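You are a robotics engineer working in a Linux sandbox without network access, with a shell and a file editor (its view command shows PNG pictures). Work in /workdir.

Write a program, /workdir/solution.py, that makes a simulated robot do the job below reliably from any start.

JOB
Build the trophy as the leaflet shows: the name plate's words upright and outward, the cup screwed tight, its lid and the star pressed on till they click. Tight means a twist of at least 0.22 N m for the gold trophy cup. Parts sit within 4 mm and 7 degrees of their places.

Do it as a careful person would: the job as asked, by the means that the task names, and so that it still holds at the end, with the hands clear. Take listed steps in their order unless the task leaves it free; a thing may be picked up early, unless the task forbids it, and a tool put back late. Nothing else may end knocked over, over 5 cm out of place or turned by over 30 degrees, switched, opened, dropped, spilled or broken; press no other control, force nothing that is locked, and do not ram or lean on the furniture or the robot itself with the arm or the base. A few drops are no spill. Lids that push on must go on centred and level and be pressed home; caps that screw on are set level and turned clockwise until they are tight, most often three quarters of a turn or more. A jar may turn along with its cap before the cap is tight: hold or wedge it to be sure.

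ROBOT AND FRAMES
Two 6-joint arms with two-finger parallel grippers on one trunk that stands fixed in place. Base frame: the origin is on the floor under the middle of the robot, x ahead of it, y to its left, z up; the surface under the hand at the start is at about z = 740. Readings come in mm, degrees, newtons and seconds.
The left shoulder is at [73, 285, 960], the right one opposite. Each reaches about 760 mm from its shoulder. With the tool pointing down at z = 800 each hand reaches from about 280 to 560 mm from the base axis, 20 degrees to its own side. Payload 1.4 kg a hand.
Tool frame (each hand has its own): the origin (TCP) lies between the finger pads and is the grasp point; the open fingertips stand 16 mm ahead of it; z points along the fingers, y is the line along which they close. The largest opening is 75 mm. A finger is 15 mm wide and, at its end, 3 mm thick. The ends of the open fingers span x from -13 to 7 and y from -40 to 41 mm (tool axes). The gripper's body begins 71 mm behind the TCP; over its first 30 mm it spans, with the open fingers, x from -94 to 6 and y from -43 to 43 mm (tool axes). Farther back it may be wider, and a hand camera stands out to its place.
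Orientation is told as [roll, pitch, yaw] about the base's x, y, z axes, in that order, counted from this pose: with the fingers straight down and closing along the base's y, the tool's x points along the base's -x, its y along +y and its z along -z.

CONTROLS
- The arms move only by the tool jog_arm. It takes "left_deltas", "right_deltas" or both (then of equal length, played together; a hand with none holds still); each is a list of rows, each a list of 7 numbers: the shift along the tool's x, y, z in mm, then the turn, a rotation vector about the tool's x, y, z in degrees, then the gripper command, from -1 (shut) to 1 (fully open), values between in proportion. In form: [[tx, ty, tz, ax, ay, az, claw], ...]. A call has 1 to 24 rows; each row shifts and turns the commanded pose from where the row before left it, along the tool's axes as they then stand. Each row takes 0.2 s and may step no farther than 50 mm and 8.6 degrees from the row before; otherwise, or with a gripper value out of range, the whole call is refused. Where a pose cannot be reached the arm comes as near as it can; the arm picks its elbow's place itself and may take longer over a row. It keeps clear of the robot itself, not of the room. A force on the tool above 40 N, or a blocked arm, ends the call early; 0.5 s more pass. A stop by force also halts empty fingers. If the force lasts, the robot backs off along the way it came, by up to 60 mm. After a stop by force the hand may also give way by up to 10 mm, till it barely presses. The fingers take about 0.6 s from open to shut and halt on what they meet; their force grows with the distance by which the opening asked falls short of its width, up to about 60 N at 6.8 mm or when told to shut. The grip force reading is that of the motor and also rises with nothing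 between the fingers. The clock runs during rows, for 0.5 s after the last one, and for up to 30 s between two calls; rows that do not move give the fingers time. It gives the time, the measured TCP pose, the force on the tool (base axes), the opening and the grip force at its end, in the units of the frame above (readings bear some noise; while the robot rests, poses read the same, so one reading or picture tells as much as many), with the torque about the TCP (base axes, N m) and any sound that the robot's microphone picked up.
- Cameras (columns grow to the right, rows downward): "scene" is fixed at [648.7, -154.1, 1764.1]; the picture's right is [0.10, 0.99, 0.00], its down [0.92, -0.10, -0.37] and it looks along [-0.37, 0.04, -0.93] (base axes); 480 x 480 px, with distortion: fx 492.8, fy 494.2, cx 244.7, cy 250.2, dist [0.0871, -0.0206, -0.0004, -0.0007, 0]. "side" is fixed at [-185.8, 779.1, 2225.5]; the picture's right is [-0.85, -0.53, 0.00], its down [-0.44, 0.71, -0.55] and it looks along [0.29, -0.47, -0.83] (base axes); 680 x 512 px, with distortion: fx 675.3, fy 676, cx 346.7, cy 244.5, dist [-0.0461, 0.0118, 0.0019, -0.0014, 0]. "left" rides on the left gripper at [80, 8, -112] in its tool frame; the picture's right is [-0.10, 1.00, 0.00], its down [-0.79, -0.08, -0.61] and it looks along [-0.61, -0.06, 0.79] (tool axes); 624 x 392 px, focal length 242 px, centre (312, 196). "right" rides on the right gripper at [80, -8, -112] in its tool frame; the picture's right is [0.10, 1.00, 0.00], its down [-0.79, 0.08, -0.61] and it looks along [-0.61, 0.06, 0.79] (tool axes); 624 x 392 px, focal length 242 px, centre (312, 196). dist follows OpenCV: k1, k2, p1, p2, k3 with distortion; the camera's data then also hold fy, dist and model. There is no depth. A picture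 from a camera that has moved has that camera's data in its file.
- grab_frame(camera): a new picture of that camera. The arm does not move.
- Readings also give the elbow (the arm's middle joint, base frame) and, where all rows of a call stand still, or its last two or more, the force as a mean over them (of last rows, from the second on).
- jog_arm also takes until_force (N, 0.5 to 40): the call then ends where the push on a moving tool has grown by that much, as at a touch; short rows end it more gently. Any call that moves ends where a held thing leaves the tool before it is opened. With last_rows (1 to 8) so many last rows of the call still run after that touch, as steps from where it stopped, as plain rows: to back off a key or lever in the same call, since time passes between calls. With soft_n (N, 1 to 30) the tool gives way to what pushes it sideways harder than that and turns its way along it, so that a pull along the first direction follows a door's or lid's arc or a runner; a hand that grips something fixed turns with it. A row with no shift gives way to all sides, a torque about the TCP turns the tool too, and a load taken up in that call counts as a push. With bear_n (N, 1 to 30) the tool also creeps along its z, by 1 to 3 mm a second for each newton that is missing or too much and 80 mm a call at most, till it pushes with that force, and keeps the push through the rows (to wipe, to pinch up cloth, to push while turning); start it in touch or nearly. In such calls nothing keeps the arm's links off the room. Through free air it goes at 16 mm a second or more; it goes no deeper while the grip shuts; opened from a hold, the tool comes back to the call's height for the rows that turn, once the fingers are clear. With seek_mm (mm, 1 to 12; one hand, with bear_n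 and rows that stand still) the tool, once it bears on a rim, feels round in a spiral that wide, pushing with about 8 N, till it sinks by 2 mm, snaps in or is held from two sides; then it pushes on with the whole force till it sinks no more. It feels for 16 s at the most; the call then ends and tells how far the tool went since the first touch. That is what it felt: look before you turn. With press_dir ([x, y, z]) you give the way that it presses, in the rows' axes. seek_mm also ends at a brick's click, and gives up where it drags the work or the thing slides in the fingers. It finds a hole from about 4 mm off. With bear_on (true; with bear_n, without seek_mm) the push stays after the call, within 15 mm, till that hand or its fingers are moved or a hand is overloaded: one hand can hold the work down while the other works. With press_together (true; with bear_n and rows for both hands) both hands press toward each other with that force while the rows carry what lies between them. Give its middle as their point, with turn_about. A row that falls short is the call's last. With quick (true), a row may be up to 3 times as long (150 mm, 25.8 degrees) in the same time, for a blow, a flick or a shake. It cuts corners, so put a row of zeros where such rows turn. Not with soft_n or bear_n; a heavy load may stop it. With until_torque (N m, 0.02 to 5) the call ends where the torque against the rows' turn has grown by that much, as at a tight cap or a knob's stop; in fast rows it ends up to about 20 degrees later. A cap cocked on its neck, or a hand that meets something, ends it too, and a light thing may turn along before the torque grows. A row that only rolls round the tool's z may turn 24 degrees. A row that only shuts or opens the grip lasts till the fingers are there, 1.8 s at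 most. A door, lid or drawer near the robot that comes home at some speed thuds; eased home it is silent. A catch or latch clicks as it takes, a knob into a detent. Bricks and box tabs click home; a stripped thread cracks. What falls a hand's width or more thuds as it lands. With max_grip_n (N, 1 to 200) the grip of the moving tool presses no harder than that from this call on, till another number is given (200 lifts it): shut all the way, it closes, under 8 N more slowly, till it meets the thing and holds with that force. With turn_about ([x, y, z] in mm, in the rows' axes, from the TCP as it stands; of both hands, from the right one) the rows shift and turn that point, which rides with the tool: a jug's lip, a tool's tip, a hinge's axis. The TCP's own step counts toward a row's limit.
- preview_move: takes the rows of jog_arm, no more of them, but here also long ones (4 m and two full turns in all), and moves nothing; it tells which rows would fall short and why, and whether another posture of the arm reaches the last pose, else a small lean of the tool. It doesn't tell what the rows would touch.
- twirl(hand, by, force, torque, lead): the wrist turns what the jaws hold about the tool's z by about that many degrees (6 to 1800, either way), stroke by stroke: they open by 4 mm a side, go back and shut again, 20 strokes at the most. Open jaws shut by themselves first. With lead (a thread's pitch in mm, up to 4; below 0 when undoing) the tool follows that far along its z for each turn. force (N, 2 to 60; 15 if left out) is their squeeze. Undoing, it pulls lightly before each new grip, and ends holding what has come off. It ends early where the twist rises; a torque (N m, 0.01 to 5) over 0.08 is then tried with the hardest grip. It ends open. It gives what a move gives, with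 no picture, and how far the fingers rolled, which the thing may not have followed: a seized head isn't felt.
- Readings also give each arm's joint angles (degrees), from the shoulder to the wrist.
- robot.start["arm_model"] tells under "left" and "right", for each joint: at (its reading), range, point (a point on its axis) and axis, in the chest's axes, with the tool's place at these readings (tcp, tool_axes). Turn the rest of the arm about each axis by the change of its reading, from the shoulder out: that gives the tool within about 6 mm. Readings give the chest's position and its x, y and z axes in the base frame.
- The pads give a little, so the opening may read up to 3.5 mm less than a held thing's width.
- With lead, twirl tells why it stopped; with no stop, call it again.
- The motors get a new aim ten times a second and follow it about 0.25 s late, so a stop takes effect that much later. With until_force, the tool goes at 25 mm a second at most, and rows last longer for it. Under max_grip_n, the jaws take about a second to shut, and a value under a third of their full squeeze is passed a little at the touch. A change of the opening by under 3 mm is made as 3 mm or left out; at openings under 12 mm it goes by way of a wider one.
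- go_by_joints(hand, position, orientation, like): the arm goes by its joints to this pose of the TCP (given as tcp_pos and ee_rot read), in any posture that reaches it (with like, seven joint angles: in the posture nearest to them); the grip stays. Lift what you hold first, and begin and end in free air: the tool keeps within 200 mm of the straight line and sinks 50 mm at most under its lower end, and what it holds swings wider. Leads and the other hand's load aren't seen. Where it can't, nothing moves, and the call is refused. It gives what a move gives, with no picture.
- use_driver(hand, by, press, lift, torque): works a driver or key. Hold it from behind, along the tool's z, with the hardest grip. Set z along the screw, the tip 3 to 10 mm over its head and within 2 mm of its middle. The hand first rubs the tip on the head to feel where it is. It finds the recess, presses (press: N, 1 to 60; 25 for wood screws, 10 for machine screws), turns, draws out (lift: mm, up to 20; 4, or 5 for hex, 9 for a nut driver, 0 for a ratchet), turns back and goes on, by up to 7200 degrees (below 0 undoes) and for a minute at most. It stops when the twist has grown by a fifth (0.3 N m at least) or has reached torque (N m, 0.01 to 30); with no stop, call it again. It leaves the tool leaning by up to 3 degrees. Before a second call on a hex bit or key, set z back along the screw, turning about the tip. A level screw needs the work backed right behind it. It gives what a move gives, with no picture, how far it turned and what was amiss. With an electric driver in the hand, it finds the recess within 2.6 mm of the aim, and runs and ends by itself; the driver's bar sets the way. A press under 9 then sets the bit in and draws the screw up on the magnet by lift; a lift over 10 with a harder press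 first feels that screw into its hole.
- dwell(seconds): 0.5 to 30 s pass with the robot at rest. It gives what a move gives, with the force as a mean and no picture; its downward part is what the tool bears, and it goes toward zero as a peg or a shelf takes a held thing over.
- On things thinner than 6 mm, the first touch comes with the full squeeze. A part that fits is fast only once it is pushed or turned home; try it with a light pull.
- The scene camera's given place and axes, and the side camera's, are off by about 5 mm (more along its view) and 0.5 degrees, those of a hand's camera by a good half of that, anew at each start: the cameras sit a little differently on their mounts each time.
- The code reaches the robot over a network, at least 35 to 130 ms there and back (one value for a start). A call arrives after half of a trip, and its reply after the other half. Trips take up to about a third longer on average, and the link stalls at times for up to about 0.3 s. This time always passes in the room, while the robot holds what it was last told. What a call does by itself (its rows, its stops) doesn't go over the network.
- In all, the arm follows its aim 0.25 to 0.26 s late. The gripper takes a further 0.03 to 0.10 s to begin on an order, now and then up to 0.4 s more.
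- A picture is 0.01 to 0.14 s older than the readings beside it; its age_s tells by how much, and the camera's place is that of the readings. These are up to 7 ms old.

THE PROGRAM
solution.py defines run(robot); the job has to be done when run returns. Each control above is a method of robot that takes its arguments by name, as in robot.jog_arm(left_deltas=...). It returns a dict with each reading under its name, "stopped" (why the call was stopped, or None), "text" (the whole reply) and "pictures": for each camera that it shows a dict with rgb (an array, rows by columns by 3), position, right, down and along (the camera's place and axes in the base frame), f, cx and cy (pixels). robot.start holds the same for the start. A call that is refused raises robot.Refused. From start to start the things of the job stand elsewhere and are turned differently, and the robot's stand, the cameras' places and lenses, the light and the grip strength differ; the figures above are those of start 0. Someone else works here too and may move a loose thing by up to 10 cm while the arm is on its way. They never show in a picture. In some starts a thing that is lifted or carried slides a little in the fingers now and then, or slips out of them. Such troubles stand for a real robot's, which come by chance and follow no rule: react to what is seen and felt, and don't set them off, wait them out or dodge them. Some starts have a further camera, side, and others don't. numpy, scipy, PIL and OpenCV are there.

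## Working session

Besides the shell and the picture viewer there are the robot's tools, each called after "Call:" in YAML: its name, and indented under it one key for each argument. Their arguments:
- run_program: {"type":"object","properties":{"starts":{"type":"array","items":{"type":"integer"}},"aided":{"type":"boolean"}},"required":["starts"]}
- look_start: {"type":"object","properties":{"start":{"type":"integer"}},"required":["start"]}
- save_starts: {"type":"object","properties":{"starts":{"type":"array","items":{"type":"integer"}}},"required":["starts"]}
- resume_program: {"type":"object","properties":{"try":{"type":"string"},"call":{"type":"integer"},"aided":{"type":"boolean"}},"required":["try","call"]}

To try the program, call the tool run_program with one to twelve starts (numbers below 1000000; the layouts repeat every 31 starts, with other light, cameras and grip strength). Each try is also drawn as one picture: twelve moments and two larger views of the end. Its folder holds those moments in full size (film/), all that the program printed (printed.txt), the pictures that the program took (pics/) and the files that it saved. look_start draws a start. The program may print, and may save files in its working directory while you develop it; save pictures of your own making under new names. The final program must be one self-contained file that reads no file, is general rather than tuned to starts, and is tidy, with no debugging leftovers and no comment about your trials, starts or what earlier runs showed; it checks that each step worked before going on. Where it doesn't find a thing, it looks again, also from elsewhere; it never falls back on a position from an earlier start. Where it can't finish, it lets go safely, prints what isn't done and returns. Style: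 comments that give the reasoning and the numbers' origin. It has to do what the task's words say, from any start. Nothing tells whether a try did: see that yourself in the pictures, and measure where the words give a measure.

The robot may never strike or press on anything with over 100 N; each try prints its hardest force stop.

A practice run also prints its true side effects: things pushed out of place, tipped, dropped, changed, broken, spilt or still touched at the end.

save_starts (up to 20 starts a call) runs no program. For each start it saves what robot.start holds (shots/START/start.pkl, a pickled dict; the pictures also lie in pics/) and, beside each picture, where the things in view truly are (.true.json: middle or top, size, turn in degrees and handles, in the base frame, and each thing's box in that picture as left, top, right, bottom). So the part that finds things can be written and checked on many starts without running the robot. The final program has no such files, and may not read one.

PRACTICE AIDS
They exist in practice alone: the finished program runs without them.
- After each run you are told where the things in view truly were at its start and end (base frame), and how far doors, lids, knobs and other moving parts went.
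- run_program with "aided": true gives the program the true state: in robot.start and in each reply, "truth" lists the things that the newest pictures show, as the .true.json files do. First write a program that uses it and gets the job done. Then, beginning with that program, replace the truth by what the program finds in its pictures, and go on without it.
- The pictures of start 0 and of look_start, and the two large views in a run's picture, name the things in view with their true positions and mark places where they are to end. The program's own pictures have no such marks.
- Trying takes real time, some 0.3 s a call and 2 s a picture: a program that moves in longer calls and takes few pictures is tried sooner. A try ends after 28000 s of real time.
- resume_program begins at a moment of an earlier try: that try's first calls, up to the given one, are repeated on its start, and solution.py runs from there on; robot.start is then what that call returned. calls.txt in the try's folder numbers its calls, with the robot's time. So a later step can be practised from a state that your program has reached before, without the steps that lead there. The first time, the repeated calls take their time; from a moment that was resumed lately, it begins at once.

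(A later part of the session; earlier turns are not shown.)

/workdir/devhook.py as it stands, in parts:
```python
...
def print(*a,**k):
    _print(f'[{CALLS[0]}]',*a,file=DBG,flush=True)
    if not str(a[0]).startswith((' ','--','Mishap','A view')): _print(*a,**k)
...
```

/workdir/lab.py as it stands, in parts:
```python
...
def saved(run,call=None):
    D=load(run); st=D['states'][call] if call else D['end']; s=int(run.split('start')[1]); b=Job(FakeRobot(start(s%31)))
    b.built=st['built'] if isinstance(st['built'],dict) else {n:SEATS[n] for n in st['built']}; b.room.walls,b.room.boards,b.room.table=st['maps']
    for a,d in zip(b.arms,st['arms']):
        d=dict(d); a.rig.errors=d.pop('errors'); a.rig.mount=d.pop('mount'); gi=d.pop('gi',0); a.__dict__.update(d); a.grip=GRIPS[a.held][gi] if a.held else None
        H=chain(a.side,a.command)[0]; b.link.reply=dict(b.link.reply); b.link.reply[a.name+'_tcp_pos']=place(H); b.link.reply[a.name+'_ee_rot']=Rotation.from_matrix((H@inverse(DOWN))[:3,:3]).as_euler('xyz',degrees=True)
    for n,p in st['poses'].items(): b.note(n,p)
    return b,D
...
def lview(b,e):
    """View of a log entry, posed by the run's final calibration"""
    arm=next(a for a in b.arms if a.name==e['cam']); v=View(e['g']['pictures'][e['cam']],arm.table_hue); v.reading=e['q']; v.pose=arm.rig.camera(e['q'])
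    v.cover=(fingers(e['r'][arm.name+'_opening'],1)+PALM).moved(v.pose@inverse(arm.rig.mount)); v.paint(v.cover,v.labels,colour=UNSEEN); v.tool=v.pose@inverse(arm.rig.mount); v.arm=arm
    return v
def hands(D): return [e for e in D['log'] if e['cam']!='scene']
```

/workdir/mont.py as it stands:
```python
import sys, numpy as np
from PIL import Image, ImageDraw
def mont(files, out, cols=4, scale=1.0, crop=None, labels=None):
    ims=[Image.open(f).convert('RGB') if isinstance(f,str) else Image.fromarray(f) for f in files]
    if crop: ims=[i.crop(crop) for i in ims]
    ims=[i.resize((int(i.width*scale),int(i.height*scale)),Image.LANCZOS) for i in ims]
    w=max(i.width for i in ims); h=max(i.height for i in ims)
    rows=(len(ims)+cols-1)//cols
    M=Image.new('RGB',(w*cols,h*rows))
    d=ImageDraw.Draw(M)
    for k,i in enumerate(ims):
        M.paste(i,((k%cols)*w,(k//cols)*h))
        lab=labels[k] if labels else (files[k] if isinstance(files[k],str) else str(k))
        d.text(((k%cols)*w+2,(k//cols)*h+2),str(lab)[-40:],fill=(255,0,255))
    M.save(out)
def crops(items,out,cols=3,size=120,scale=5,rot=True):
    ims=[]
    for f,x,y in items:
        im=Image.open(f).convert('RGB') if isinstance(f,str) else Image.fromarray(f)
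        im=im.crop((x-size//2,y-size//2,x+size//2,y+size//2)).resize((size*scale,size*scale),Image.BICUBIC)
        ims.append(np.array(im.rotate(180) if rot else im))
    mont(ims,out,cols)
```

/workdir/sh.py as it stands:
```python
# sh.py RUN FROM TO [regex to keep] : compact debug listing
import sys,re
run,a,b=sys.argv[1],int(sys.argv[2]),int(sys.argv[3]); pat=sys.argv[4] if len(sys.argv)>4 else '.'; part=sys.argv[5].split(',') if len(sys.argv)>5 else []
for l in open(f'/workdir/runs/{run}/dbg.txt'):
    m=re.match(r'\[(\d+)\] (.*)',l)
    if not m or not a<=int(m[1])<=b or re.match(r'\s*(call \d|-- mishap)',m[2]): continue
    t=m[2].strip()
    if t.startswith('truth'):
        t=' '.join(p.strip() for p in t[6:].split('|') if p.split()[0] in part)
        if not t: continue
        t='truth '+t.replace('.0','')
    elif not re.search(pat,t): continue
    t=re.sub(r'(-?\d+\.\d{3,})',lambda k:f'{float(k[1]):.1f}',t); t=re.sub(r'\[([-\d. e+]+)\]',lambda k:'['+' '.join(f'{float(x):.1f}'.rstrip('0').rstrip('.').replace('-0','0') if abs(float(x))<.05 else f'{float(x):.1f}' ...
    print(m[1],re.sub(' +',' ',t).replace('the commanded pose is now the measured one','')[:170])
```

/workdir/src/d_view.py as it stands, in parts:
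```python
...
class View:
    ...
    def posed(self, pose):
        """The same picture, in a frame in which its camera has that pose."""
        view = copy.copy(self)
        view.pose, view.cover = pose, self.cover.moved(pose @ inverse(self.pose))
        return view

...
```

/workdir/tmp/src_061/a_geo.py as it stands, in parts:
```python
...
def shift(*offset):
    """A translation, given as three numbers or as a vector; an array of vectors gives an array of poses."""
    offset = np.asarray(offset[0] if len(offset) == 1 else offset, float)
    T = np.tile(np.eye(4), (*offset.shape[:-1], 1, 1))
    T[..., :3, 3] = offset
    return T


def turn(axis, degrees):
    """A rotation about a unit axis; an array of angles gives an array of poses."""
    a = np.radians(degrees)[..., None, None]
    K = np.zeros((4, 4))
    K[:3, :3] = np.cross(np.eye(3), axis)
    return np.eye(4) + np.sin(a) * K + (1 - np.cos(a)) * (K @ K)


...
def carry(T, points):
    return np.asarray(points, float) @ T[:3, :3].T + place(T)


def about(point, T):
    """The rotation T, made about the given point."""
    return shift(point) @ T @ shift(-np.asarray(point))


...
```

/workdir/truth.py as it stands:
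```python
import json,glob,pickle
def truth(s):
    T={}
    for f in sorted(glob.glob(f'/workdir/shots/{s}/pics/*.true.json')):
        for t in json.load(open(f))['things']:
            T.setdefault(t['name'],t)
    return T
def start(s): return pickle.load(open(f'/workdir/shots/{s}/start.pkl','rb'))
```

```bash
cd /workdir && cat tmp/crop.py tmp/w14.py tmp/w11.py && cat lab.py | head -80; python tmp/w14.py 065_start2 60 140 plate base
```

```text
exec(open('/workdir/lab.py').read())
# crop.py RUN HALF SCALE CALL... : crops round the fingertips (or @name), noted poses overlaid after a fresh fit
run=sys.argv[1]; half,scale=int(sys.argv[2]),int(sys.argv[3]); calls=[int(c) for c in sys.argv[4:] if c[0]!='@']; focus=[c[1:] for c in sys.argv[4:] if c[0]=='@']
b,D=saved(run); ims=[]; H=hands(D)
for k,e in enumerate(H):
    if e['call'] in calls:
        v=lview(b,e); b.built=e['built']; nx=H[min(k+1,len(H)-1)]
        items=[(b.model(n),T) for n,T in e['poses'].items()]
        if e['held']: items.append((b.model(e['held']),v.tool@e['hold']))
        uv=v.pixels(carry(e['poses'][focus[0]],[0,0,15.]) if focus else carry(v.tool,[0,0,25.]))
        ims.append(overlay(v,items,scale,(uv[0],uv[1],half)))
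n=max(1500//(2*half*scale),1); ims+=[0*ims[0]]*(-len(ims)%n if len(ims)>n else 0)
from PIL import Image
Image.fromarray(np.vstack([np.hstack(ims[i:i+n]) for i in range(0,len(ims),n)])).save('/workdir/tmp/o.png')
import sys; sys.path.insert(0,'/workdir')
from lab import *
D=load(sys.argv[1])
for e in D['log']:
    if int(sys.argv[2])<=e['call']<=int(sys.argv[3]):
        T={TN.get(t['name']):t for t in e['g'].get('truth',[])}
        print(e['call'],e['cam'],' | '.join(f"{n} {T[n]['centre']} y{T[n]['yaw']:.0f} t{T[n].get('tilt')}" for n in sys.argv[4:] if n in T).replace('.0',''))
import sys; sys.path.insert(0,'/workdir')
from lab import *
D=load(sys.argv[1]); 
for m in D['moves']:
    if int(sys.argv[2])<=m['call']<=int(sys.argv[3]):
        s=SIDE[m['arm']]
        pc=chain(s,m['cmd'])[0]; pm=chain(s,m['motors'])[0]; p0=chain(s,m['q0'])[0]; pe=chain(s,m['path'][-1])[0]
        print(m['call'],m['who'],'n',len(m['path']),'q0',place(p0),'goal',place(pe),'cmd',place(pc),'motors',place(pm),'F',m['F'],'dq',m['cmd']-m['motors'])
import pickle,sys,glob,time,os
for f in sorted(glob.glob('/workdir/src/[a-y]_*.py')): exec(compile(open(f).read(),f,'exec'))
from mont import mont,crops
from truth import truth,start
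np.set_printoptions(precision=2,suppress=True,linewidth=170)
PAL=np.array([[0,90,0],[200,200,200],[255,200,0],[255,0,0],[0,0,255],[0,0,0]],np.uint8)
def tcp(r,h): return shift(r[h+'_tcp_pos'])@twist(Rotation.from_euler('xyz',r[h+'_ee_rot'],degrees=True).as_rotvec(degrees=True))@DOWN
def overlay(view,items,scale=3,crop=None,gamma=.8):
    im=cv2.resize((255*(view.rgb/255)**gamma).astype(np.uint8),None,fx=scale,fy=scale,interpolation=cv2.INTER_CUBIC)
    for model,T in items:
        E=view.contour(model,T,view.cover)
        if not len(E): continue
        for u,w in zip((view.pixels(carry(T,E[:,:3]))+.5)*scale-.5,E[:,6]):
            x,y=int(round(u[0])),int(round(u[1])); im[max(y-(scale>3),0):y+1,max(x-(scale>3),0):x+1]=(255,0,255) if w>.6 else (0,255,255)
    if crop is not None:
        x,y,r=crop; x=np.clip(x,0,view.size[0]); y=np.clip(y,0,view.size[1]); im=np.pad(im,((r*scale,)*2,(r*scale,)*2,(0,0)))[int(y)*scale:(int(y)+2*r)*scale,int(x)*scale:(int(x)+2*r)*scale]
    return np.ascontiguousarray(im)
def load(run): return pickle.load(open(f'/workdir/runs/{run}/log.pkl','rb'))
SIDE={'left':1,'right':-1}
TN={'trophy base':'base','parts stand':'rack','white marble drum':'drum','gold column dish':'dish','blue column':'column','silver column top':'top','gold cup stem':'stem','gold trophy cup':'cup','gold cup lid':'lid','red star':'star','silver name plate':'plate'}
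def logview(e,rig=None,hue=None):
    h=e['hand']; v=View(e['g']['pictures'][h],hue); v.reading=solve_joints(SIDE[h],tcp(e['r'],h)); v.opening=e['r'][h+'_opening']; v.pose=tcp(e['r'],h)@MOUNTS[SIDE[h]]
    if rig is not None:
        v.pose=rig.camera(v.reading); v.cover=(fingers(v.opening,1)+PALM).moved(v.pose@inverse(rig.mount)); v.paint(v.cover,v.labels,colour=UNSEEN)
    return v
def compare(poses,T):
    A=[];B=[];N=[]
    for n,t in T.items():
        if TN.get(n) in poses:
            k=TN[n]; m=MODELS['stand' if k=='rack' else k].middle; A.append(carry(poses[k],m)[:2]); B.append(t['centre'][:2]); N.append((k,t))
    A=np.array(A);B=np.array(B); a,b=A-A.mean(0),B-B.mean(0); th=np.degrees(np.arctan2((a[:,0]*b[:,1]-a[:,1]*b[:,0]).sum(),(a*b).sum())); e=a@turn(Z,th)[:2,:2].T-b
    print('  frame',A.mean(0)-B.mean(0),round(th,2),'missing',set(KIT)-set(poses),' '.join(f"{k}:{norm(x):.1f}"+(f"/{wrap(heading(poses[k][:3,0])+th-t['yaw']):.0f}" if k in SYMMETRY else '') for (k,t),x in zip(N,e)))
def offline(D,pick):
    L=[e for e in D['log'] if e['hand'] in SIDE]; sv={}; sc=View(D['start']['pictures']['scene']); marks=sc.on_level(small_blobs(sc),TABLE+12)
    for h in SIDE:
        es=pick([e for e in L if e['hand']==h]); rig=Rig(SIDE[h]); vs=[logview(e) for e in es]; hue=np.median([v.table_hue for v in vs],0); rig.hue=hue
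        rig.measure_mount(vs[:5]); sv[rig]=[logview(e,rig,hue) for e in es]; align_roughly(rig,sv[rig],marks); print(h,len(es),len(marks),place(rig.mount),rig.errors)
    t=time.time(); poses=identify([v.posed(rig.camera(v.reading)) for rig in sv for v in sv[rig]],KIT); print('identify',time.time()-t)
    T={t['name']:t for t in D['start']['truth']}
    for e in D['log']: T.update({t['name']:t for t in e['g']['truth']})
    compare(poses,T); t=time.time(); pics=calibrate(sv,poses); print('calibrate',time.time()-t,sum(len(p[2]) for p in pics)); compare(poses,T)
    for rig in sv: print(rig.errors)
    return sv,poses,pics
def getcal(s):
    cal,poses=pickle.load(open(f'/workdir/tmp/cal{s}.pkl','rb')); rigs={}
    for s,e,m,hue in cal: r=Rig(s); r.errors[:len(e)]=e; r.mount,r.hue=m,hue; rigs[s]=r
    return rigs,poses
class FakeRobot:
    class Refused(Exception): pass
    def __init__(s,start): s.start=start
def fake(s):
    """Job with true poses for layout s, both arms parked, table = generous"""
    b=Job(FakeRobot(start(s))); T={TN[k]:v for k,v in truth(s).items() if k in TN}
    for k,t in T.items():
        if k=='plate': continue
        P=shift(*t['centre'][:2],TABLE)@turn(Z,t['yaw'])
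        b.enter({k:P@STAR_LYING if k=='star' else P})
    for a in b.arms:
        H=facing(a.side, polar(a.side, 22*a.side, 270, 1070), 25); a.link.reply=dict(a.link.reply); b.link.reply[a.name+'_tcp_pos']=place(H); b.link.reply[a.name+'_ee_rot']=Rotation.from_matrix((H@inverse(DOWN))[:3,:3]).as_euler('xyz',degrees=True)
    st=start(s); vs=[View(st['pictures']['scene'])]*2
    b.room.chart(vs)
    return b,T
def saved(run,call=None):
    D=load(run); st=D['states'][call] if call else D['end']; s=int(run.split('start')[1]); b=Job(FakeRobot(start(s%31)))
    b.built=st['built'] if isinstance(st['built'],dict) else {n:SEATS[n] for n in st['built']}; b.room.walls,b.room.boards,b.room.table=st['maps']
    for a,d in zip(b.arms,st['arms']):
        d=dict(d); a.rig.errors=d.pop('errors'); a.rig.mount=d.pop('mount'); gi=d.pop('gi',0); a.__dict__.update(d); a.grip=GRIPS[a.held][gi] if a.held else None
        H=chain(a.side,a.command)[0]; b.link.reply=dict(b.link.reply); b.link.reply[a.name+'_tcp_pos']=place(H); b.link.reply[a.name+'_ee_rot']=Rotation.from_matrix((H@inverse(DOWN))[:3,:3]).as_euler('xyz',degrees=True)
    for n,p in st['poses'].items(): b.note(n,p)
    return b,D
def chartim(b,k=3):
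    r=b.room; im=np.zeros((110,180,3),np.uint8); im[...,1]=np.clip(r.table*.5+80*(r.table>0),0,255); im[...,0]=200*(r.walls<0); im[...,2]=255*(r.boards<0)
    im=cv2.resize(im,None,fx=k,fy=k,interpolation=cv2.INTER_NEAREST)
    for n,ps in r.posts.items():
        for x,y,rad,top in ps: cv2.circle(im,(int((y+905)/10*k),int((x+5)/10*k)),int(rad/10*k),(255,255,255),1)
    for s in (1,-1): cv2.circle(im,(int((300*s+905)/10*k),6*k),30*k,(128,128,128),1)
    return im[:90*k,10*k:170*k].copy()
def lview(b,e):
    """View of a log entry, posed by the run's final calibration"""
    arm=next(a for a in b.arms if a.name==e['cam']); v=View(e['g']['pictures'][e['cam']],arm.table_hue); v.reading=e['q']; v.pose=arm.rig.camera(e['q'])
68 left plate [488, 83, 781] y-116 t1 | base [352, -35, 824] y-110 t0
72 left plate [310, -23, 807] y-110 t1 | base [352, -35, 824] y-110 t0
76 left plate [306, -17, 792] y-113 t1 | base [352, -35, 824] y-110 t0
77 scene plate [306, -17, 792] y-113 t1 | base [352, -35, 824] y-110 t0
85 right plate [329, 406, 1048] y22 t45 | base [352, -35, 824] y-110 t0
87 right plate [329, 406, 1048] y22 t45 | base [352, -35, 824] y-110 t0
89 right plate [329, 406, 1047] y22 t45 | base [352, -35, 824] y-110 t0
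91 right plate [329, 406, 1047] y22 t45 | base [352, -35, 824] y-110 t0
94 right plate [329, 406, 1047] y22 t45 | base [352, -35, 824] y-110 t0
103 right plate [329, 406, 1047] y22 t45 | base [353, -34, 843] y-110 t0
106 right plate [329, 407, 1047] y22 t45 | base [261, -63, 851] y29 t1
113 right plate [328, 407, 1047] y22 t45 | base [261, -65, 824] y29 t0
118 left plate [285, -101, 815] y30 t10 | base [261, -65, 824] y29 t0
123 left plate [282, -106, 799] y30 t11 | base [261, -65, 824] y29 t0
130 left plate [281, -103, 798] y29 t6 | base [261, -65, 824] y29 t0
134 left plate [282, -108, 802] y29 t4 | base [261, -65, 824] y29 t0
135 scene plate [282, -108, 802] y29 t4 | base [261, -65, 824] y29 t0
```

```bash
cd /workdir && cat src/d_view.py
```

```text
# ---------------------------------------------------------------------------------------------
# Pictures: colour classes, and the fit of a model's edges.
# ---------------------------------------------------------------------------------------------

UNSEEN = 5                                      # class of the pixels that the hand itself covers


def camera_pose(picture):
    axes = np.c_[picture['right'], picture['down'], picture['along']]
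    return shift(picture['position']) @ twist(Rotation.from_matrix(axes).as_rotvec(degrees=True))


class View:
    """A picture without distortion, and the pose that its camera is taken to have."""

    def __init__(self, picture, table_hue=None):
        self.f, self.centre = picture['f'], np.array([picture['cx'], picture['cy']]) - 0.5
        self.pose, self.cover, self.reading = camera_pose(picture), Model(), None
        rgb = picture['rgb']
        if 'dist' in picture:
            ideal = np.array([[self.f, 0, self.centre[0]], [0, self.f, self.centre[1]], [0, 0, 1]])
            lens = ideal.copy()
            lens[1, 1] = picture['fy']
            rgb = cv2.undistort(rgb, lens, np.array(picture['dist']), None, ideal)
        self.rgb, self.size = rgb.astype(np.float32), np.array(rgb.shape[1::-1])
        # Log ratios of the channels are the same in light and shade. Counted from the table's own
        # ratios, they don't depend on a camera's colour cast either.
        log = np.log(cv2.GaussianBlur(self.rgb, (0, 0), 0.7) + 8)
        hue = log[..., 1:2] - log[..., ::2]
        if table_hue is None:
            table_hue = np.median(hue[(hue[..., 0] > 0) & (hue.sum(2) > 0.27) & (log.mean(2) > 4)], axis=0)
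        self.table_hue = table_hue
        over_red, over_blue = np.moveaxis(hue - table_hue, 2, 0)
        self.labels = np.select(
            [(abs(over_red) < 0.075) & (abs(over_blue) < 0.13) & (log.mean(2) > 3.6),
             (over_red < -0.65) & (over_blue < -0.5 * over_red - 0.3),
             (over_blue < -0.5) & (over_red > 0.1),
             over_blue - 0.7 * over_red > 0.26],
            [GREEN, RED, BLUE, GOLD], GREY).astype(np.uint8)
        # Edges are looked for in brightness and, with more weight, in hue: shadows have none.
        log = np.log(self.rgb + 20)
        self.tones = np.dstack([log.mean(2), 2 * (log[..., 1] - log[..., 0]), 1.2 * (log[..., 1] - log[..., 2])])

    def posed(self, pose):
        """The same picture, in a frame in which its camera has that pose."""
        view = copy.copy(self)
        view.pose, view.cover = pose, self.cover.moved(pose @ inverse(self.pose))
        return view

    def pixels(self, points):
        P = carry(inverse(self.pose), points)
        return P[..., :2] / np.maximum(P[..., 2:], 1e-3) * self.f + self.centre

    def shows(self, pixels, border=3):
        return ((pixels > border) & (pixels < self.size - 1 - border)).all(-1)

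    def rays(self, pixels):
        flat = (np.asarray(pixels) - self.centre) / self.f
        ways = np.concatenate([flat, np.ones_like(flat[..., :1])], -1) @ self.pose[:3, :3].T
        return ways / norm(ways, axis=-1, keepdims=True)

    def on_level(self, pixels, z):
        ways = self.rays(pixels)
        return place(self.pose) + ways * (z - self.pose[2, 3]) / np.minimum(ways[..., 2:], -1e-3)

    def paint(self, model, canvas, corner=(0, 0), colour=None):
        """Draws the model's pieces, the farthest first, in their colour classes."""
        patches = [(piece.colour, carry(T, P)) for piece, T in model.pieces for P in piece.patches]
        for own, P in sorted(patches, key=lambda patch: -norm(patch[1].mean(0) - place(self.pose))):
            outline = cv2.convexHull(np.clip((self.pixels(P) - corner) * 8, -3e4, 3e4).astype(np.int32))
            cv2.fillConvexPoly(canvas, outline, int(own if colour is None else colour), shift=3)
        return canvas

    def blobs(self, colours, neck=0):
        """Middle (pixels), area and long axis of each patch of these colour classes, cut at necks of that radius."""
        mask = cv2.morphologyEx(np.isin(self.labels, colours).astype(np.uint8), cv2.MORPH_OPEN, np.ones((3, 3)))
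        cores = (cv2.distanceTransform(mask, cv2.DIST_L2, 5) > neck).astype(np.uint8)
        found = []
        for outline in cv2.findContours(cores, cv2.RETR_CCOMP, cv2.CHAIN_APPROX_NONE)[0]:
            m = cv2.moments(outline)
            if m['m00'] > 15 and cv2.contourArea(outline, oriented=True) < 0:
                slope = 0.5 * np.arctan2(2 * m['mu11'], m['mu20'] - m['mu02'])
                area = m['m00'] + len(outline) * (neck + 0.5) + np.pi * neck ** 2
                found.append((np.array([m['m10'], m['m01']]) / m['m00'], area, np.array([np.cos(slope), np.sin(slope)])))
        return found

    def likeness(self, model):
        """0 to 1: the overlap of the model's colours with the picture's, close around the model."""
        uv = self.pixels(model.points)
        low, high = np.maximum(uv.min(0) - 6, 0).astype(int), np.minimum(uv.max(0) + 7, self.size).astype(int)
        if (high - low < 8).any():
            return 0.0
        seen = self.labels[low[1]:high[1], low[0]:high[0]]
        drawn = self.paint(model, np.zeros(seen.shape, np.uint8), low)
        near = (cv2.dilate(drawn, np.ones((9, 9))) > 0) & (seen != UNSEEN)
        pairs = [(drawn > 0, seen > 0)] + [(drawn == c, seen == c) for c in {p.colour for p, _ in model.pieces}]
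        if (near & (drawn > 0)).sum() < 40:
            return 0.0
        return np.mean([((a & b & near).sum() + 5) / (((a | b) & near).sum() + 5) for a, b in pairs])

    def contour(self, model, T, cover):
        """The edges of the model at pose T that show in this picture, about 2.5 pixels apart."""
        eye = carry(inverse(T), place(self.pose))
        E = model.edges(eye, 2.5 * norm(eye - model.middle) / self.f)
        E = E[self.shows(self.pixels(carry(T, E[:, :3])))]
        return E[~cover.hides(carry(T, E[:, :3]), place(self.pose))]

    def normals(self, E, T):
        points = carry(T, E[:, :3])
        uv = self.pixels(points)
        along = self.pixels(points + 0.2 * E[:, 3:6] @ T[:3, :3].T) - uv
        return points, uv, along[:, ::-1] * [-1, 1] / (norm(along, axis=1, keepdims=True) + 1e-9)

    def profiles(self, image, uv, normals, steps):
        """The image across each edge point, as a mean over three pixels along the edge."""
        grid = uv[:, None] + normals[:, None] * steps[:, None]
        along = normals[:, None, ::-1] * [-1, 1]
        return np.mean([cv2.remap(image, (grid + k * along).astype(np.float32), None, cv2.INTER_CUBIC,
                                  borderMode=cv2.BORDER_REPLICATE) for k in (-1, 0, 1)], axis=0)

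    def nearest_edges(self, uv, normals, reach):
        """Offset of the likeliest edge along each normal, and its strength from 0 to 1."""
        steps = np.arange(-reach - 2, reach + 2.01, 0.5)
        slope, plain = (norm(P[:, 2:] - P[:, :-2], axis=2) for P in
                        (self.profiles(image, uv, normals, steps) for image in (self.tones, self.rgb)))
        steps, rows = steps[1:-1], np.arange(len(uv))
        peak = (slope[:, 2:-2] >= slope[:, 1:-3]) & (slope[:, 2:-2] > slope[:, 3:-1])
        merit = peak * np.minimum(slope, 0.2 + 0.2 * slope)[:, 2:-2] * np.exp(-(steps[2:-2] / reach) ** 2)
        k = merit.argmax(1) + 2
        strength = np.clip((slope[rows, k] - 0.03) / 0.1, 0, 1) * peak[rows, k - 2]
        # The logarithm shifts an edge to its dark side, so its exact place is taken from plain values.
        k += np.argmax([plain[rows, k + d] for d in (-1, 0, 1)], axis=0) - 1
        a, b, c = (plain[rows, k + d] for d in (-1, 0, 1))
        return steps[k] + np.clip(0.25 * (a - c) / np.minimum(a - 2 * b + c, -1e-6), -0.25, 0.25), strength

    def best_shift(self, uv, normals, weights, reach):
        """The shift in whole pixels that lays the most edge points on edges of their own direction."""
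        low = np.floor(uv.min(0)) - reach - 3
        size = (np.ceil(uv.max(0)) + reach + 4 - low).astype(int)
        tones = cv2.warpAffine(self.tones, np.c_[np.eye(2), -low], tuple(size), borderMode=cv2.BORDER_REPLICATE)
        gy, gx = np.gradient(cv2.GaussianBlur(tones, (0, 0), 0.8), axis=(0, 1))
        xx, xy, yy = (gx * gx).sum(2), (gx * gy).sum(2), (gy * gy).sum(2)
        shifts = np.mgrid[-reach:reach + 1, -reach:reach + 1].reshape(2, -1).T
        u, v = np.moveaxis(np.round(uv - low).astype(int) + shifts[:, None], 2, 0)
        nx, ny = normals.T
        across = np.maximum(nx * nx * xx[v, u] + 2 * nx * ny * xy[v, u] + ny * ny * yy[v, u], 0)
        response = np.sqrt(across) - np.sqrt(np.maximum(xx[v, u] + yy[v, u] - across, 0))
        merit = np.tanh(np.maximum(response, 0) / 0.08) @ weights
        return shifts[np.argmax(merit * (1 - 0.15 * (norm(shifts, axis=1) / reach) ** 2))]

    def fit(self, model, guess, spread, reach=0, cover=None, pivot=None):
        """Fits the model's edges to the picture's.

        spread: how far the guess may be off, as three shifts of the pivot (the model's middle, unless
        given) and three turns about it. reach: pixels to search for the whole model first. Returns a Fit.
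        """
        cover = self.cover if cover is None else self.cover + cover
        prior = np.diag(1 / np.square(np.asarray(spread, float)))
        pivot, T, state = carry(guess, model.middle if pivot is None else pivot), guess, np.zeros(6)
        for band in ([0] if reach else []) + [4, 3, 2, 2, 1.5, 1.5]:
            if band in (0, 4, 2):
                E = self.contour(model, T, cover)
                if len(E) < 12:
                    return Fit(guess, np.zeros((6, 6)), np.zeros((1, 2)), np.ones(1), np.zeros(1))
            points, uv, normals = self.normals(E, T)
            if band:
                offsets, strength = self.nearest_edges(uv, normals, band)
            else:
                offsets, strength = normals @ self.best_shift(uv, normals, E[:, 6], reach), 1.0
            P = carry(inverse(self.pose), points)
            slope = np.c_[normals, -(normals * P[:, :2]).sum(1) / P[:, 2]] * self.f / P[:, 2:] @ self.pose[:3, :3].T
            J = np.c_[slope, np.radians(np.cross(points - pivot - state[:3], slope))]
            step = np.zeros(6)
            for _ in range(4):
                # Neighbouring points share their errors, so each counts as if it were off by a pixel.
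                weights = E[:, 6] * strength / (1 + ((offsets - J @ step) / (band / 3 or 99)) ** 2)
                information = J.T @ (J * weights[:, None])
                step = np.linalg.solve(information + prior, J.T @ (weights * offsets) - prior @ state)
            state += step
            T = shift(state[:3]) @ about(pivot, twist(state[3:])) @ guess
        return Fit(T, information, uv, E[:, 6], strength * np.exp(-((offsets - J @ step) / 0.9) ** 2))


class Fit:
    """A fitted pose, its information matrix, and for each edge point: pixel, weight, and agreement from 0 to 1."""

    def __init__(self, pose, information, pixels, weights, agreement):
        self.pose, self.information = pose, information
        self.pixels, self.weights, self.agreement = pixels, weights, agreement
        self.support = np.average(agreement, weights=weights)
```

```bash
cd /workdir && python tmp/w14.py 065_start2 320 360 plate base;  python sh.py 065_start2 320 356 '.' | head -70; python sh.py 065_start2 420 590 'Mishap|move|hold plate|words|pass|shut|--|before|leant|corner|both|home' | head -90
```

```text
321 left plate [303, -399, 1050] y-113 t13 | base [258, -62, 824] y0 t0
325 right plate [257, -113, 807] y-1 t11 | base [258, -62, 824] y0 t0
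326 right plate [257, -113, 807] y-1 t11 | base [258, -62, 824] y0 t0
331 right plate [257, -116, 794] y-1 t10 | base [258, -62, 824] y0 t0
338 right plate [257, -110, 795] y-1 t20 | base [258, -61, 824] y0 t0
342 right plate [258, -111, 794] y0 t20 | base [258, -61, 824] y0 t0
349 right plate [260, -106, 795] y-1 t20 | base [258, -61, 824] y0 t0
353 right plate [258, -111, 794] y-3 t18 | base [258, -61, 824] y0 t0
354 scene plate [258, -111, 794] y-3 t18 | base [258, -61, 824] y0 t0
321 sight base 0.76 0.74 [-2.6 0.6 1.9] [0 0.2 0.4]
321 -- base call 321 clock 595.2 cpu 75
324 -- hover call 324 clock 607.4 cpu 75
325 other 0.75 0.69 [0.1 -45.4 -0.1] [-1 -2.6 -0.2]
325 hold plate 0.75 [0.4 0.1 -1.1] [-0.1 0.1 0.1] 60.8
325 words 0.1 2.4
326 other 0.75 0.74 [0 2.9 0] [-0.6 0 0.8]
326 hold plate 0.75 [-0.1 0 0.2] [-0.1 0 0.1] 60.8
326 sight base 0.7 0.72 [0.6 1.4 2.2] [-0.1 0.1 -0.6]
331 other 0.79 0.85 [0 8.1 0.1] [2.7 0.7 -1.2]
331 hold plate 0.85 [5.2 0.6 -4.6] [0 8.1 0.1] 60.8
331 sight base 0.72 0.72 [0.1 0.4 2] [0 0.1 -0.1]
335 before [-3.2 -5.4 21.8]
336 leant [-4.3 -3.3 18] [0.1 -2.1 0.6]
338 other 0.65 0.43 [0 11.4 -0.1] [3.9 0.9 -0.3]
338 hold plate 0.65 [-0.8 0.1 1] [0.1 -0.1 -0.1] 60.8
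338 sight base 0.62 0.67 [0.7 0.8 2] [0.1 0 0.3]
342 other 0.63 0.64 [0.1 9.1 -0.3] [1.6 -0.3 2.8]
342 hold plate 0.63 [0.6 0.3 -0.8] [0 0 0] 60.8
342 sight base 0.6 0.63 [0.2 0.1 2] [0 0 -0.3]
346 before [-4.3 -3 23.2]
347 leant [-5.4 3.3 23.6] [0 -1.2 0.7]
349 other 0.65 0.35 [0 6.6 0.1] [3.7 0.1 1.6]
349 hold plate 0.65 [-0.5 -0.1 0.6] [0 -0.1 0] 60.8
349 sight base 0.56 0.63 [-0.1 -0.5 1.6] [0 0.1 0.4]
353 other 0.63 0.72 [0.1 8.4 -0.1] [2.3 0 2]
353 hold plate 0.72 [4.4 -0.1 -2.1] [0.1 8.3 -0.1] 60.8
353 sight base 0.67 0.66 [-0.4 0.7 2.1] [0.1 0.1 0]
353 Mishap: the plate has shifted in the fingers.
353 insert_plate
428 shut plate 60.8 [-0.3 0.7 -0.1] [0.2 -0.1 0.2]
434 hold plate 0.95 [0.1 -0.1 -0.4] [0 0 0] 60.8
435 hold plate 0.96 [0 0 0] [0 0 0] 60.8
435 words 0.1 3.4
435 -- base call 435 clock 784.9 cpu 87
438 -- hover call 438 clock 798.0 cpu 87
439 hold plate 0.72 [0.5 0.2 0.2] [0.1 0 -0.1] 60.8
439 words 0.1 3.5
440 hold plate 0.74 [0.1 0 -0.1] [0.1 0 -0.1] 60.8
445 hold plate 0.81 [-1.5 0 1.8] [0 -7.1 0] 60.8
449 before [-2.1 -4.5 22.6]
450 leant [-3.5 1.4 22.5] [-0.5 -1.2 0.7]
451 corner [0.6 1.9 13.7] [-1.4 0.3 -0.5]
452 both [-1.4 1.6 10.1] [2.4 -0.8 0.2]
453 home [-0.1 2.7 8.2] [-2.1 -6.1 10.7]
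455 hold plate 0.55 [0.8 -0.1 -2.2] [0.1 0.1 -0.1] 60.8
459 hold plate 0.66 [0.6 0 0.3] [0 0.1 0.1] 60.8
461 before [-2.6 -3.9 22.3]
462 leant [0.1 -0.9 20.3] [-1.4 -1.7 0.6]
463 corner [1 -0.7 15.6] [2.1 0.1 0.2]
464 both [0.6 -0.9 8.5] [-0.8 -0.5 -0.4]
465 home [0.7 0.6 7.6] [-3.3 -10.2 12.9]
467 hold plate 0.72 [-0.8 0.2 0.9] [-0.1 -0.1 0.1] 60.8
471 hold plate 0.72 [-0.1 -0.1 0.1] [0 -0.1 0.1] 60.8
473 before [-2.7 -3.8 21.8]
474 leant [-4.2 1.5 21.8] [-0.5 -1.1 0.5]
475 corner [0.7 0.7 12.6] [-1.7 -0.1 0]
476 both [-1 0.7 8.7] [0.1 -4.8 4]
477 home [0.3 1.9 6.9] [-2.4 -6.6 9.8]
479 hold plate 0.66 [-0.1 0 0.1] [0 -0.1 0] 60.8
483 hold plate 0.77 [5.8 0.6 -8.4] [-0.1 18.5 0.1] 60.8
483 Mishap: the plate has shifted in the fingers.
500 hold plate 0.95 [-5.7 -0.3 7.8] [0 -15.3 0] 60.8
502 hold plate 0.77 [0.3 -0.1 -0.9] [-0.1 0.1 0.1] 60.8
504 hold plate 0.96 [-0.1 0.1 0.6] [0 0 -0.1] 60.8
515 hold plate 0.78 [0.5 -0.2 -1.1] [0 0 -0.1] 60.8
515 pass 33.3 [279.6 -45.4 1062.7] [12.9 4.5 130.4 16.1 12.1 89.2] [50.1 -18.6 149.2 -44.5 61.5 -29.7]
515 -- fetched call 515 clock 922.3 cpu 95
518 hold plate 0.89 [-0.4 0.5 1.9] [0 -0.1 0] 60.8
521 -- met call 521 clock 940.7 cpu 95
532 shut plate 61.1 [0.8 -0.4 -1.6] [0 0.3 0.5]
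538 hold plate 0.82 [0 -0.1 -0.7] [0 0 0] 61.1
539 hold plate 0.82 [0 0 -0.1] [0 0 0] 61.1
539 words 0.0 11.7
539 pass 35.0 [285.9 -35.6 1060] [37.3 -17.3 159.3 -56.3 31 -88.9] [24 -12.3 156.2 -52.2 45.9 88.4]
539 -- fetched call 539 clock 962.1 cpu 97
541 hold plate 0.62 [0.2 -0.1 -1.1] [0 0.3 0] 61.1
544 -- met call 544 clock 976.7 cpu 98
555 shut plate 61.1 [0.6 0.4 -0.8] [-0.1 0.2 0]
561 hold plate 0.95 [0.4 0 0.1] [-0.1 0 0.1] 61.1
562 hold plate 0.94 [0 0 0] [0 0 0.1] 61.1
562 words 0.1 3.3
562 -- base call 562 clock 1000.8 cpu 98
565 -- hover call 565 clock 1013.2 cpu 98
566 hold plate 0.75 [0.7 0.3 -0.1] [0 0 0] 61.1
566 words 0.1 3.6
567 hold plate 0.75 [0.1 0 -0.1] [0 0 0] 61.1
572 hold plate 0.74 [-1.1 0.4 1.4] [0 -0.1 0] 61.1
576 before [-2.5 -4.2 22.9]
577 leant [-2.9 1.7 21.5] [-0.4 -0.9 -0.5]
578 corner [0 1.8 13.8] [-1.8 0.2 0.6]
579 both [-1.2 1.8 7.8] [0.5 0 0.5]
580 home [-1.8 2.2 2.9] [-0.4 -1.3 2.6]
587 -- name plate put in call 587 clock 1044.6 cpu 100
```

```bash
cd /workdir && python tmp/crop.py 065_start2 90 2 76 123 297 326 331 353 434 445 483 500 561 572
```

```text
(no output)
```

View /workdir/tmp/o.png

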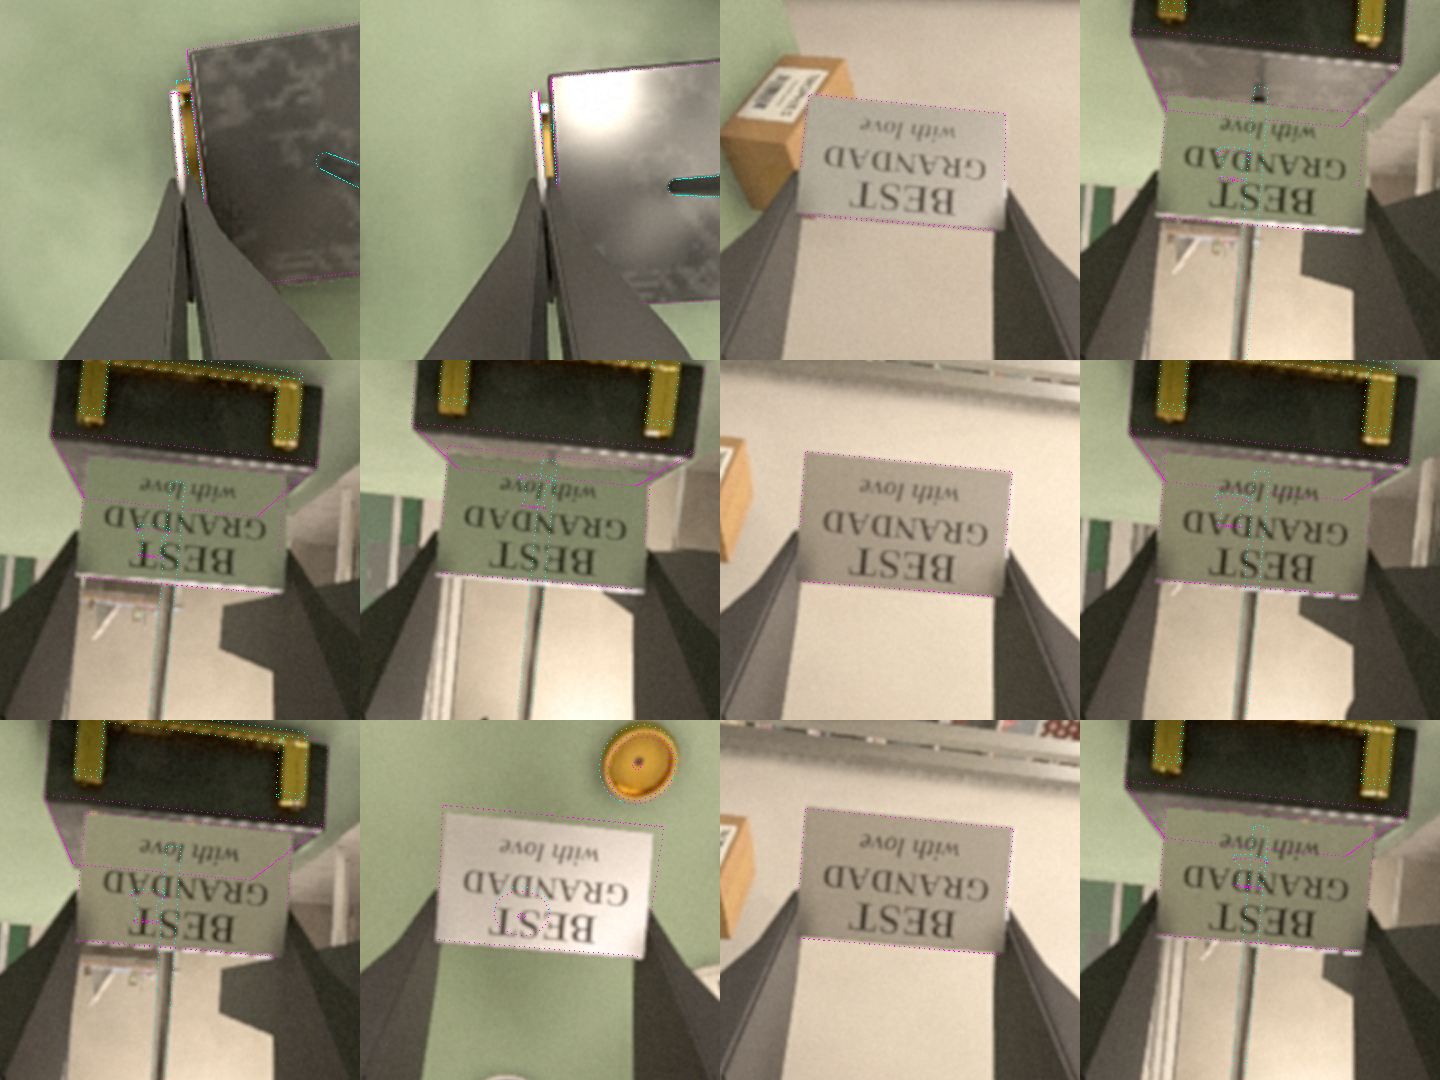

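```bash
cd /workdir && sed -n 80,100p lab.py; grep -n "def merit" -A12 src/e_find.py; grep -H "hold plate" runs/0[3-6]*/dbg.txt | awk -F'[][]' '{split($6,r," "); if (r[2]>5||r[2]<-5) print $0}' | cut -c1-130 | grep -v 065_start2 | head -30; ls runs/*/log.pkl | wc -l; df -h /workdir | tail -1
```

```text
    arm=next(a for a in b.arms if a.name==e['cam']); v=View(e['g']['pictures'][e['cam']],arm.table_hue); v.reading=e['q']; v.pose=arm.rig.camera(e['q'])
    v.cover=(fingers(e['r'][arm.name+'_opening'],1)+PALM).moved(v.pose@inverse(arm.rig.mount)); v.paint(v.cover,v.labels,colour=UNSEEN); v.tool=v.pose@inverse(arm.rig.mount); v.arm=arm
    return v
def hands(D): return [e for e in D['log'] if e['cam']!='scene']
14:def merit(view, model, fit):
15-    """0 to 1: how well edges and colours together bear a fit out."""
16-    return np.sqrt(fit.support * view.likeness(model.moved(fit.pose)))
17-
18-
19-def sightings(view, name, model, fallen=False):
20-    """Tries the thing on every patch of its colour; if it may have fallen, also toppled. Returns (merit, pose) pairs."""
21-    # The first piece is a thing's body; a half-built trophy is best told by its blue column.
22-    body = Model(model.pieces[0], *(pair for pair in model.pieces[1:] if pair[0].colour == BLUE))
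23-    rests = [(1, resting(name))] + [(0.9, rest) for rest in toppled(name) if fallen]
24-    # A patch may run into a neighbour's, the robot's shelf or a deep shadow, so patches are also cut at their necks.
25-    blobs = [blob for neck in (0, 6, 12, 20) for blob in view.blobs([body.pieces[-1][0].colour], neck)]
26-    blobs = [(middle, area, axis) for k, (middle, area, axis) in enumerate(blobs)
runs/048_start16/dbg.txt:[141]     hold plate 0.61 0.45 [-8.06  1.86 -2.39] [ 0.01 -7.01 -0.02] 1.8
runs/051_start12/dbg.txt:[106]     hold plate 0.73 [ 4.58 -0.44 -4.08] [-0.03 12.16  0.03] 60.8
runs/051_start12/dbg.txt:[111]     hold plate 0.71 [  7.05  -0.99 -11.88] [ 0.05 18.44 -0.13] 60.8
142
/dev/vda        252G   13G   69G  16% /
```

```bash
cd /workdir && python sh.py 051_start12 85 125 '.' plate | head -40; python tmp/w14.py 051_start12 85 125 plate; cat > tmp/p1.py <<'EOF'
import sys; sys.path.insert(0,'/workdir')
from lab import *
def ink(view,hold):
    z, x = np.mgrid[3:35.1:0.5, -26:26.1:0.5]
    pixels = view.pixels(carry(hold, np.dstack([x, 0 * x - 1, z])))
    face = cv2.remap(view.rgb.mean(2) + 5, pixels.astype(np.float32), None, cv2.INTER_LINEAR)
    return np.maximum(0.94 - face / cv2.morphologyEx(face, cv2.MORPH_CLOSE, np.ones((15, 15))), 0)
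def corr(a,b): return np.corrcoef(a.ravel(),b.ravel())[0,1]
for run,first,calls in (('065_start2',298,(325,326,331,338,353,372)),('065_start2',434,(435,439,445,455,467,483,500)),('065_start2',561,(566,572))):
    b,D=saved(run); H={e['call']:e for e in hands(D)}
    e=H[first]; v=lview(b,e); v=v.posed(v.arm.rig.mount); hold=H[calls[0]]['hold']; ref=ink(v,hold)
    for c in calls:
        w=lview(b,H[c]); w=w.posed(w.arm.rig.mount); pad=carry(hold,[0,0,33])
        print(run,c,[round(corr(ref,ink(w,about(pad,turn(Y,d))@hold)),2) for d in (-16,-8,-4,0,4,8,16)],[round(corr(ref,ink(w,shift(d*X)@hold)),2) for d in (-1,1)])
EOF
python tmp/p1.py
```

```text
89 shut plate 60.8 [1.5 -1.5 0.3] [-0.1 -0.4 -0.1]
91 other 0.7 0.73 [0 -2.4 0] [1.5 0.5 -2.2]
91 hold plate 0.7 [-0.8 -0.6 1.1] [0.1 -0.2 -0.1] 60.8
93 -- hover call 93 clock 209.9 cpu 38
94 other 0.66 0.46 [0 -48.6 0.1] [-2.7 2.1 -1.4]
94 hold plate 0.66 [-0.4 -0.3 1.3] [0 -0.2 0] 60.8
94 sight base 0.65 0.72 [1.8 -3.8 2.6] [0 0.1 0.8]
98 other 0.68 0.69 [0 13.4 0] [-0.6 -0.4 1.4]
98 hold plate 0.68 [0.4 1.3 -0.5] [0 -0.1 0.1] 60.8
98 sight base 0.59 0.68 [0 0.1 3.1] [0 0 -0.4]
102 before [-2 -4.5 23.1]
103 leant [-0.7 -3.1 19.2] [-1 2 0.6]
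104 corner [0.1 0.7 16.3] [2.7 -1 -1.4]
106 other 0.67 0.73 [0 12.3 0] [-0.5 -0.3 1.3]
106 hold plate 0.73 [4.6 -0.4 -4.1] [0 12.2 0] 60.8
106 sight base 0.61 0.69 [1 0.6 3.4] [0 0.1 0.6]
111 other 0.64 0.71 [0.1 18.3 -0.2] [0.8 -0.8 -0.9]
111 hold plate 0.71 [7 -1 -11.9] [0.1 18.4 -0.1] 60.8
111 sight base 0.66 0.71 [-0.1 -0.5 3.1] [0 0.1 -0.1]
111 Mishap: the plate has shifted in the fingers.
111 insert_plate
112 truth plate [242, -73, 794] y-180 t12
122 sight base 0.82 0.82 [0.2 2.3 0.7] [0.1 0.1 -1.3]
122 sight drum 0.2 0.0 [-2.4 -9.1 -0.3] [0 0 0]
122 sight drum 0.28 0.0 [1 -63.5 -1.4] [0 0 0]
122 sight dish 0.8 0.87 [0.8 1.4 0.1] [0 0 0]
122 sight column 0.74 0.0 [-1.2 0.8 -0.5] [0 0 0]
122 sight column 0.74 0.0 [-1.2 0.8 -0.5] [0 0 0]
122 sight top 0.8 0.85 [0.7 1 0.6] [0 0 0]
122 sight stem 0.84 0.87 [0.3 0.4 0.2] [0 0 0]
122 sight cup 0.86 0.9 [-0.6 1.1 2.1] [0 0 0]
122 sight lid 0.0 0.0 [0 0 0] [0 0 0]
122 sight lid 0.0 0.0 [0 0 0] [0 0 0]
122 sight star 0.18 0.0 [-11.5 26 0.8] [0 0 -0.7]
122 sight star 0.14 0.0 [50.2 -28.8 -0.1] [0 0 7.2]
122 sight stand 0.93 0.75 [-1.3 -1.1 0.7] [0 0 0]
124 sight drum 0.86 0.89 [2.3 2.4 0.5] [0 0 0]
124 sight column 0.56 0.69 [5.5 5.9 0.3] [0 0 0]
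124 sight lid 0.0 0.0 [0 0 0] [0 0 0]
124 sight lid 0.0 0.0 [0 0 0] [0 0 0]
91 left plate [573, 157, 779] y-75 t1
94 left plate [243, -74, 805] y-179 t1
98 left plate [243, -72, 794] y180 t1
106 left plate [244, -75, 793] y-179 t4
111 left plate [242, -73, 794] y-180 t12
112 scene plate [242, -73, 794] y-180 t12
122 right plate [308, 397, 1044] y-67 t14
124 right plate [308, 397, 1045] y-67 t14
065_start2 325 [np.float64(0.73), np.float64(0.91), np.float64(0.97), np.float64(0.99), np.float64(0.98), np.float64(0.96), np.float64(0.9)] [np.float64(0.79), np.float64(0.8)]
065_start2 326 [np.float64(0.73), np.float64(0.91), np.float64(0.97), np.float64(0.99), np.float64(0.98), np.float64(0.96), np.float64(0.9)] [np.float64(0.79), np.float64(0.8)]
065_start2 331 [np.float64(0.74), np.float64(0.91), np.float64(0.97), np.float64(0.99), np.float64(0.98), np.float64(0.95), np.float64(0.9)] [np.float64(0.79), np.float64(0.8)]
065_start2 338 [np.float64(0.73), np.float64(0.91), np.float64(0.96), np.float64(0.98), np.float64(0.98), np.float64(0.95), np.float64(0.9)] [np.float64(0.79), np.float64(0.8)]
065_start2 353 [np.float64(0.73), np.float64(0.9), np.float64(0.96), np.float64(0.98), np.float64(0.98), np.float64(0.96), np.float64(0.92)] [np.float64(0.8), np.float64(0.78)]
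065_start2 372 [np.float64(0.75), np.float64(0.91), np.float64(0.97), np.float64(0.99), np.float64(0.99), np.float64(0.97), np.float64(0.92)] [np.float64(0.81), np.float64(0.79)]
065_start2 435 [np.float64(0.8), np.float64(0.95), np.float64(0.99), np.float64(1.0), np.float64(0.99), np.float64(0.97), np.float64(0.88)] [np.float64(0.8), np.float64(0.81)]
065_start2 439 [np.float64(0.79), np.float64(0.94), np.float64(0.98), np.float64(0.99), np.float64(0.99), np.float64(0.96), np.float64(0.88)] [np.float64(0.8), np.float64(0.81)]
065_start2 445 [np.float64(0.79), np.float64(0.94), np.float64(0.98), np.float64(0.99), np.float64(0.98), np.float64(0.96), np.float64(0.88)] [np.float64(0.8), np.float64(0.81)]
065_start2 455 [np.float64(0.79), np.float64(0.94), np.float64(0.98), np.float64(0.99), np.float64(0.99), np.float64(0.97), np.float64(0.88)] [np.float64(0.8), np.float64(0.81)]
065_start2 467 [np.float64(0.79), np.float64(0.94), np.float64(0.98), np.float64(0.99), np.float64(0.98), np.float64(0.97), np.float64(0.89)] [np.float64(0.81), np.float64(0.79)]
065_start2 483 [np.float64(0.79), np.float64(0.94), np.float64(0.98), np.float64(0.99), np.float64(0.98), np.float64(0.97), np.float64(0.89)] [np.float64(0.81), np.float64(0.79)]
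065_start2 500 [np.float64(0.8), np.float64(0.94), np.float64(0.98), np.float64(0.99), np.float64(0.99), np.float64(0.97), np.float64(0.89)] [np.float64(0.81), np.float64(0.79)]
065_start2 566 [np.float64(0.79), np.float64(0.94), np.float64(0.98), np.float64(0.99), np.float64(0.99), np.float64(0.97), np.float64(0.89)] [np.float64(0.8), np.float64(0.81)]
065_start2 572 [np.float64(0.79), np.float64(0.94), np.float64(0.98), np.float64(0.99), np.float64(0.99), np.float64(0.97), np.float64(0.89)] [np.float64(0.8), np.float64(0.81)]
```

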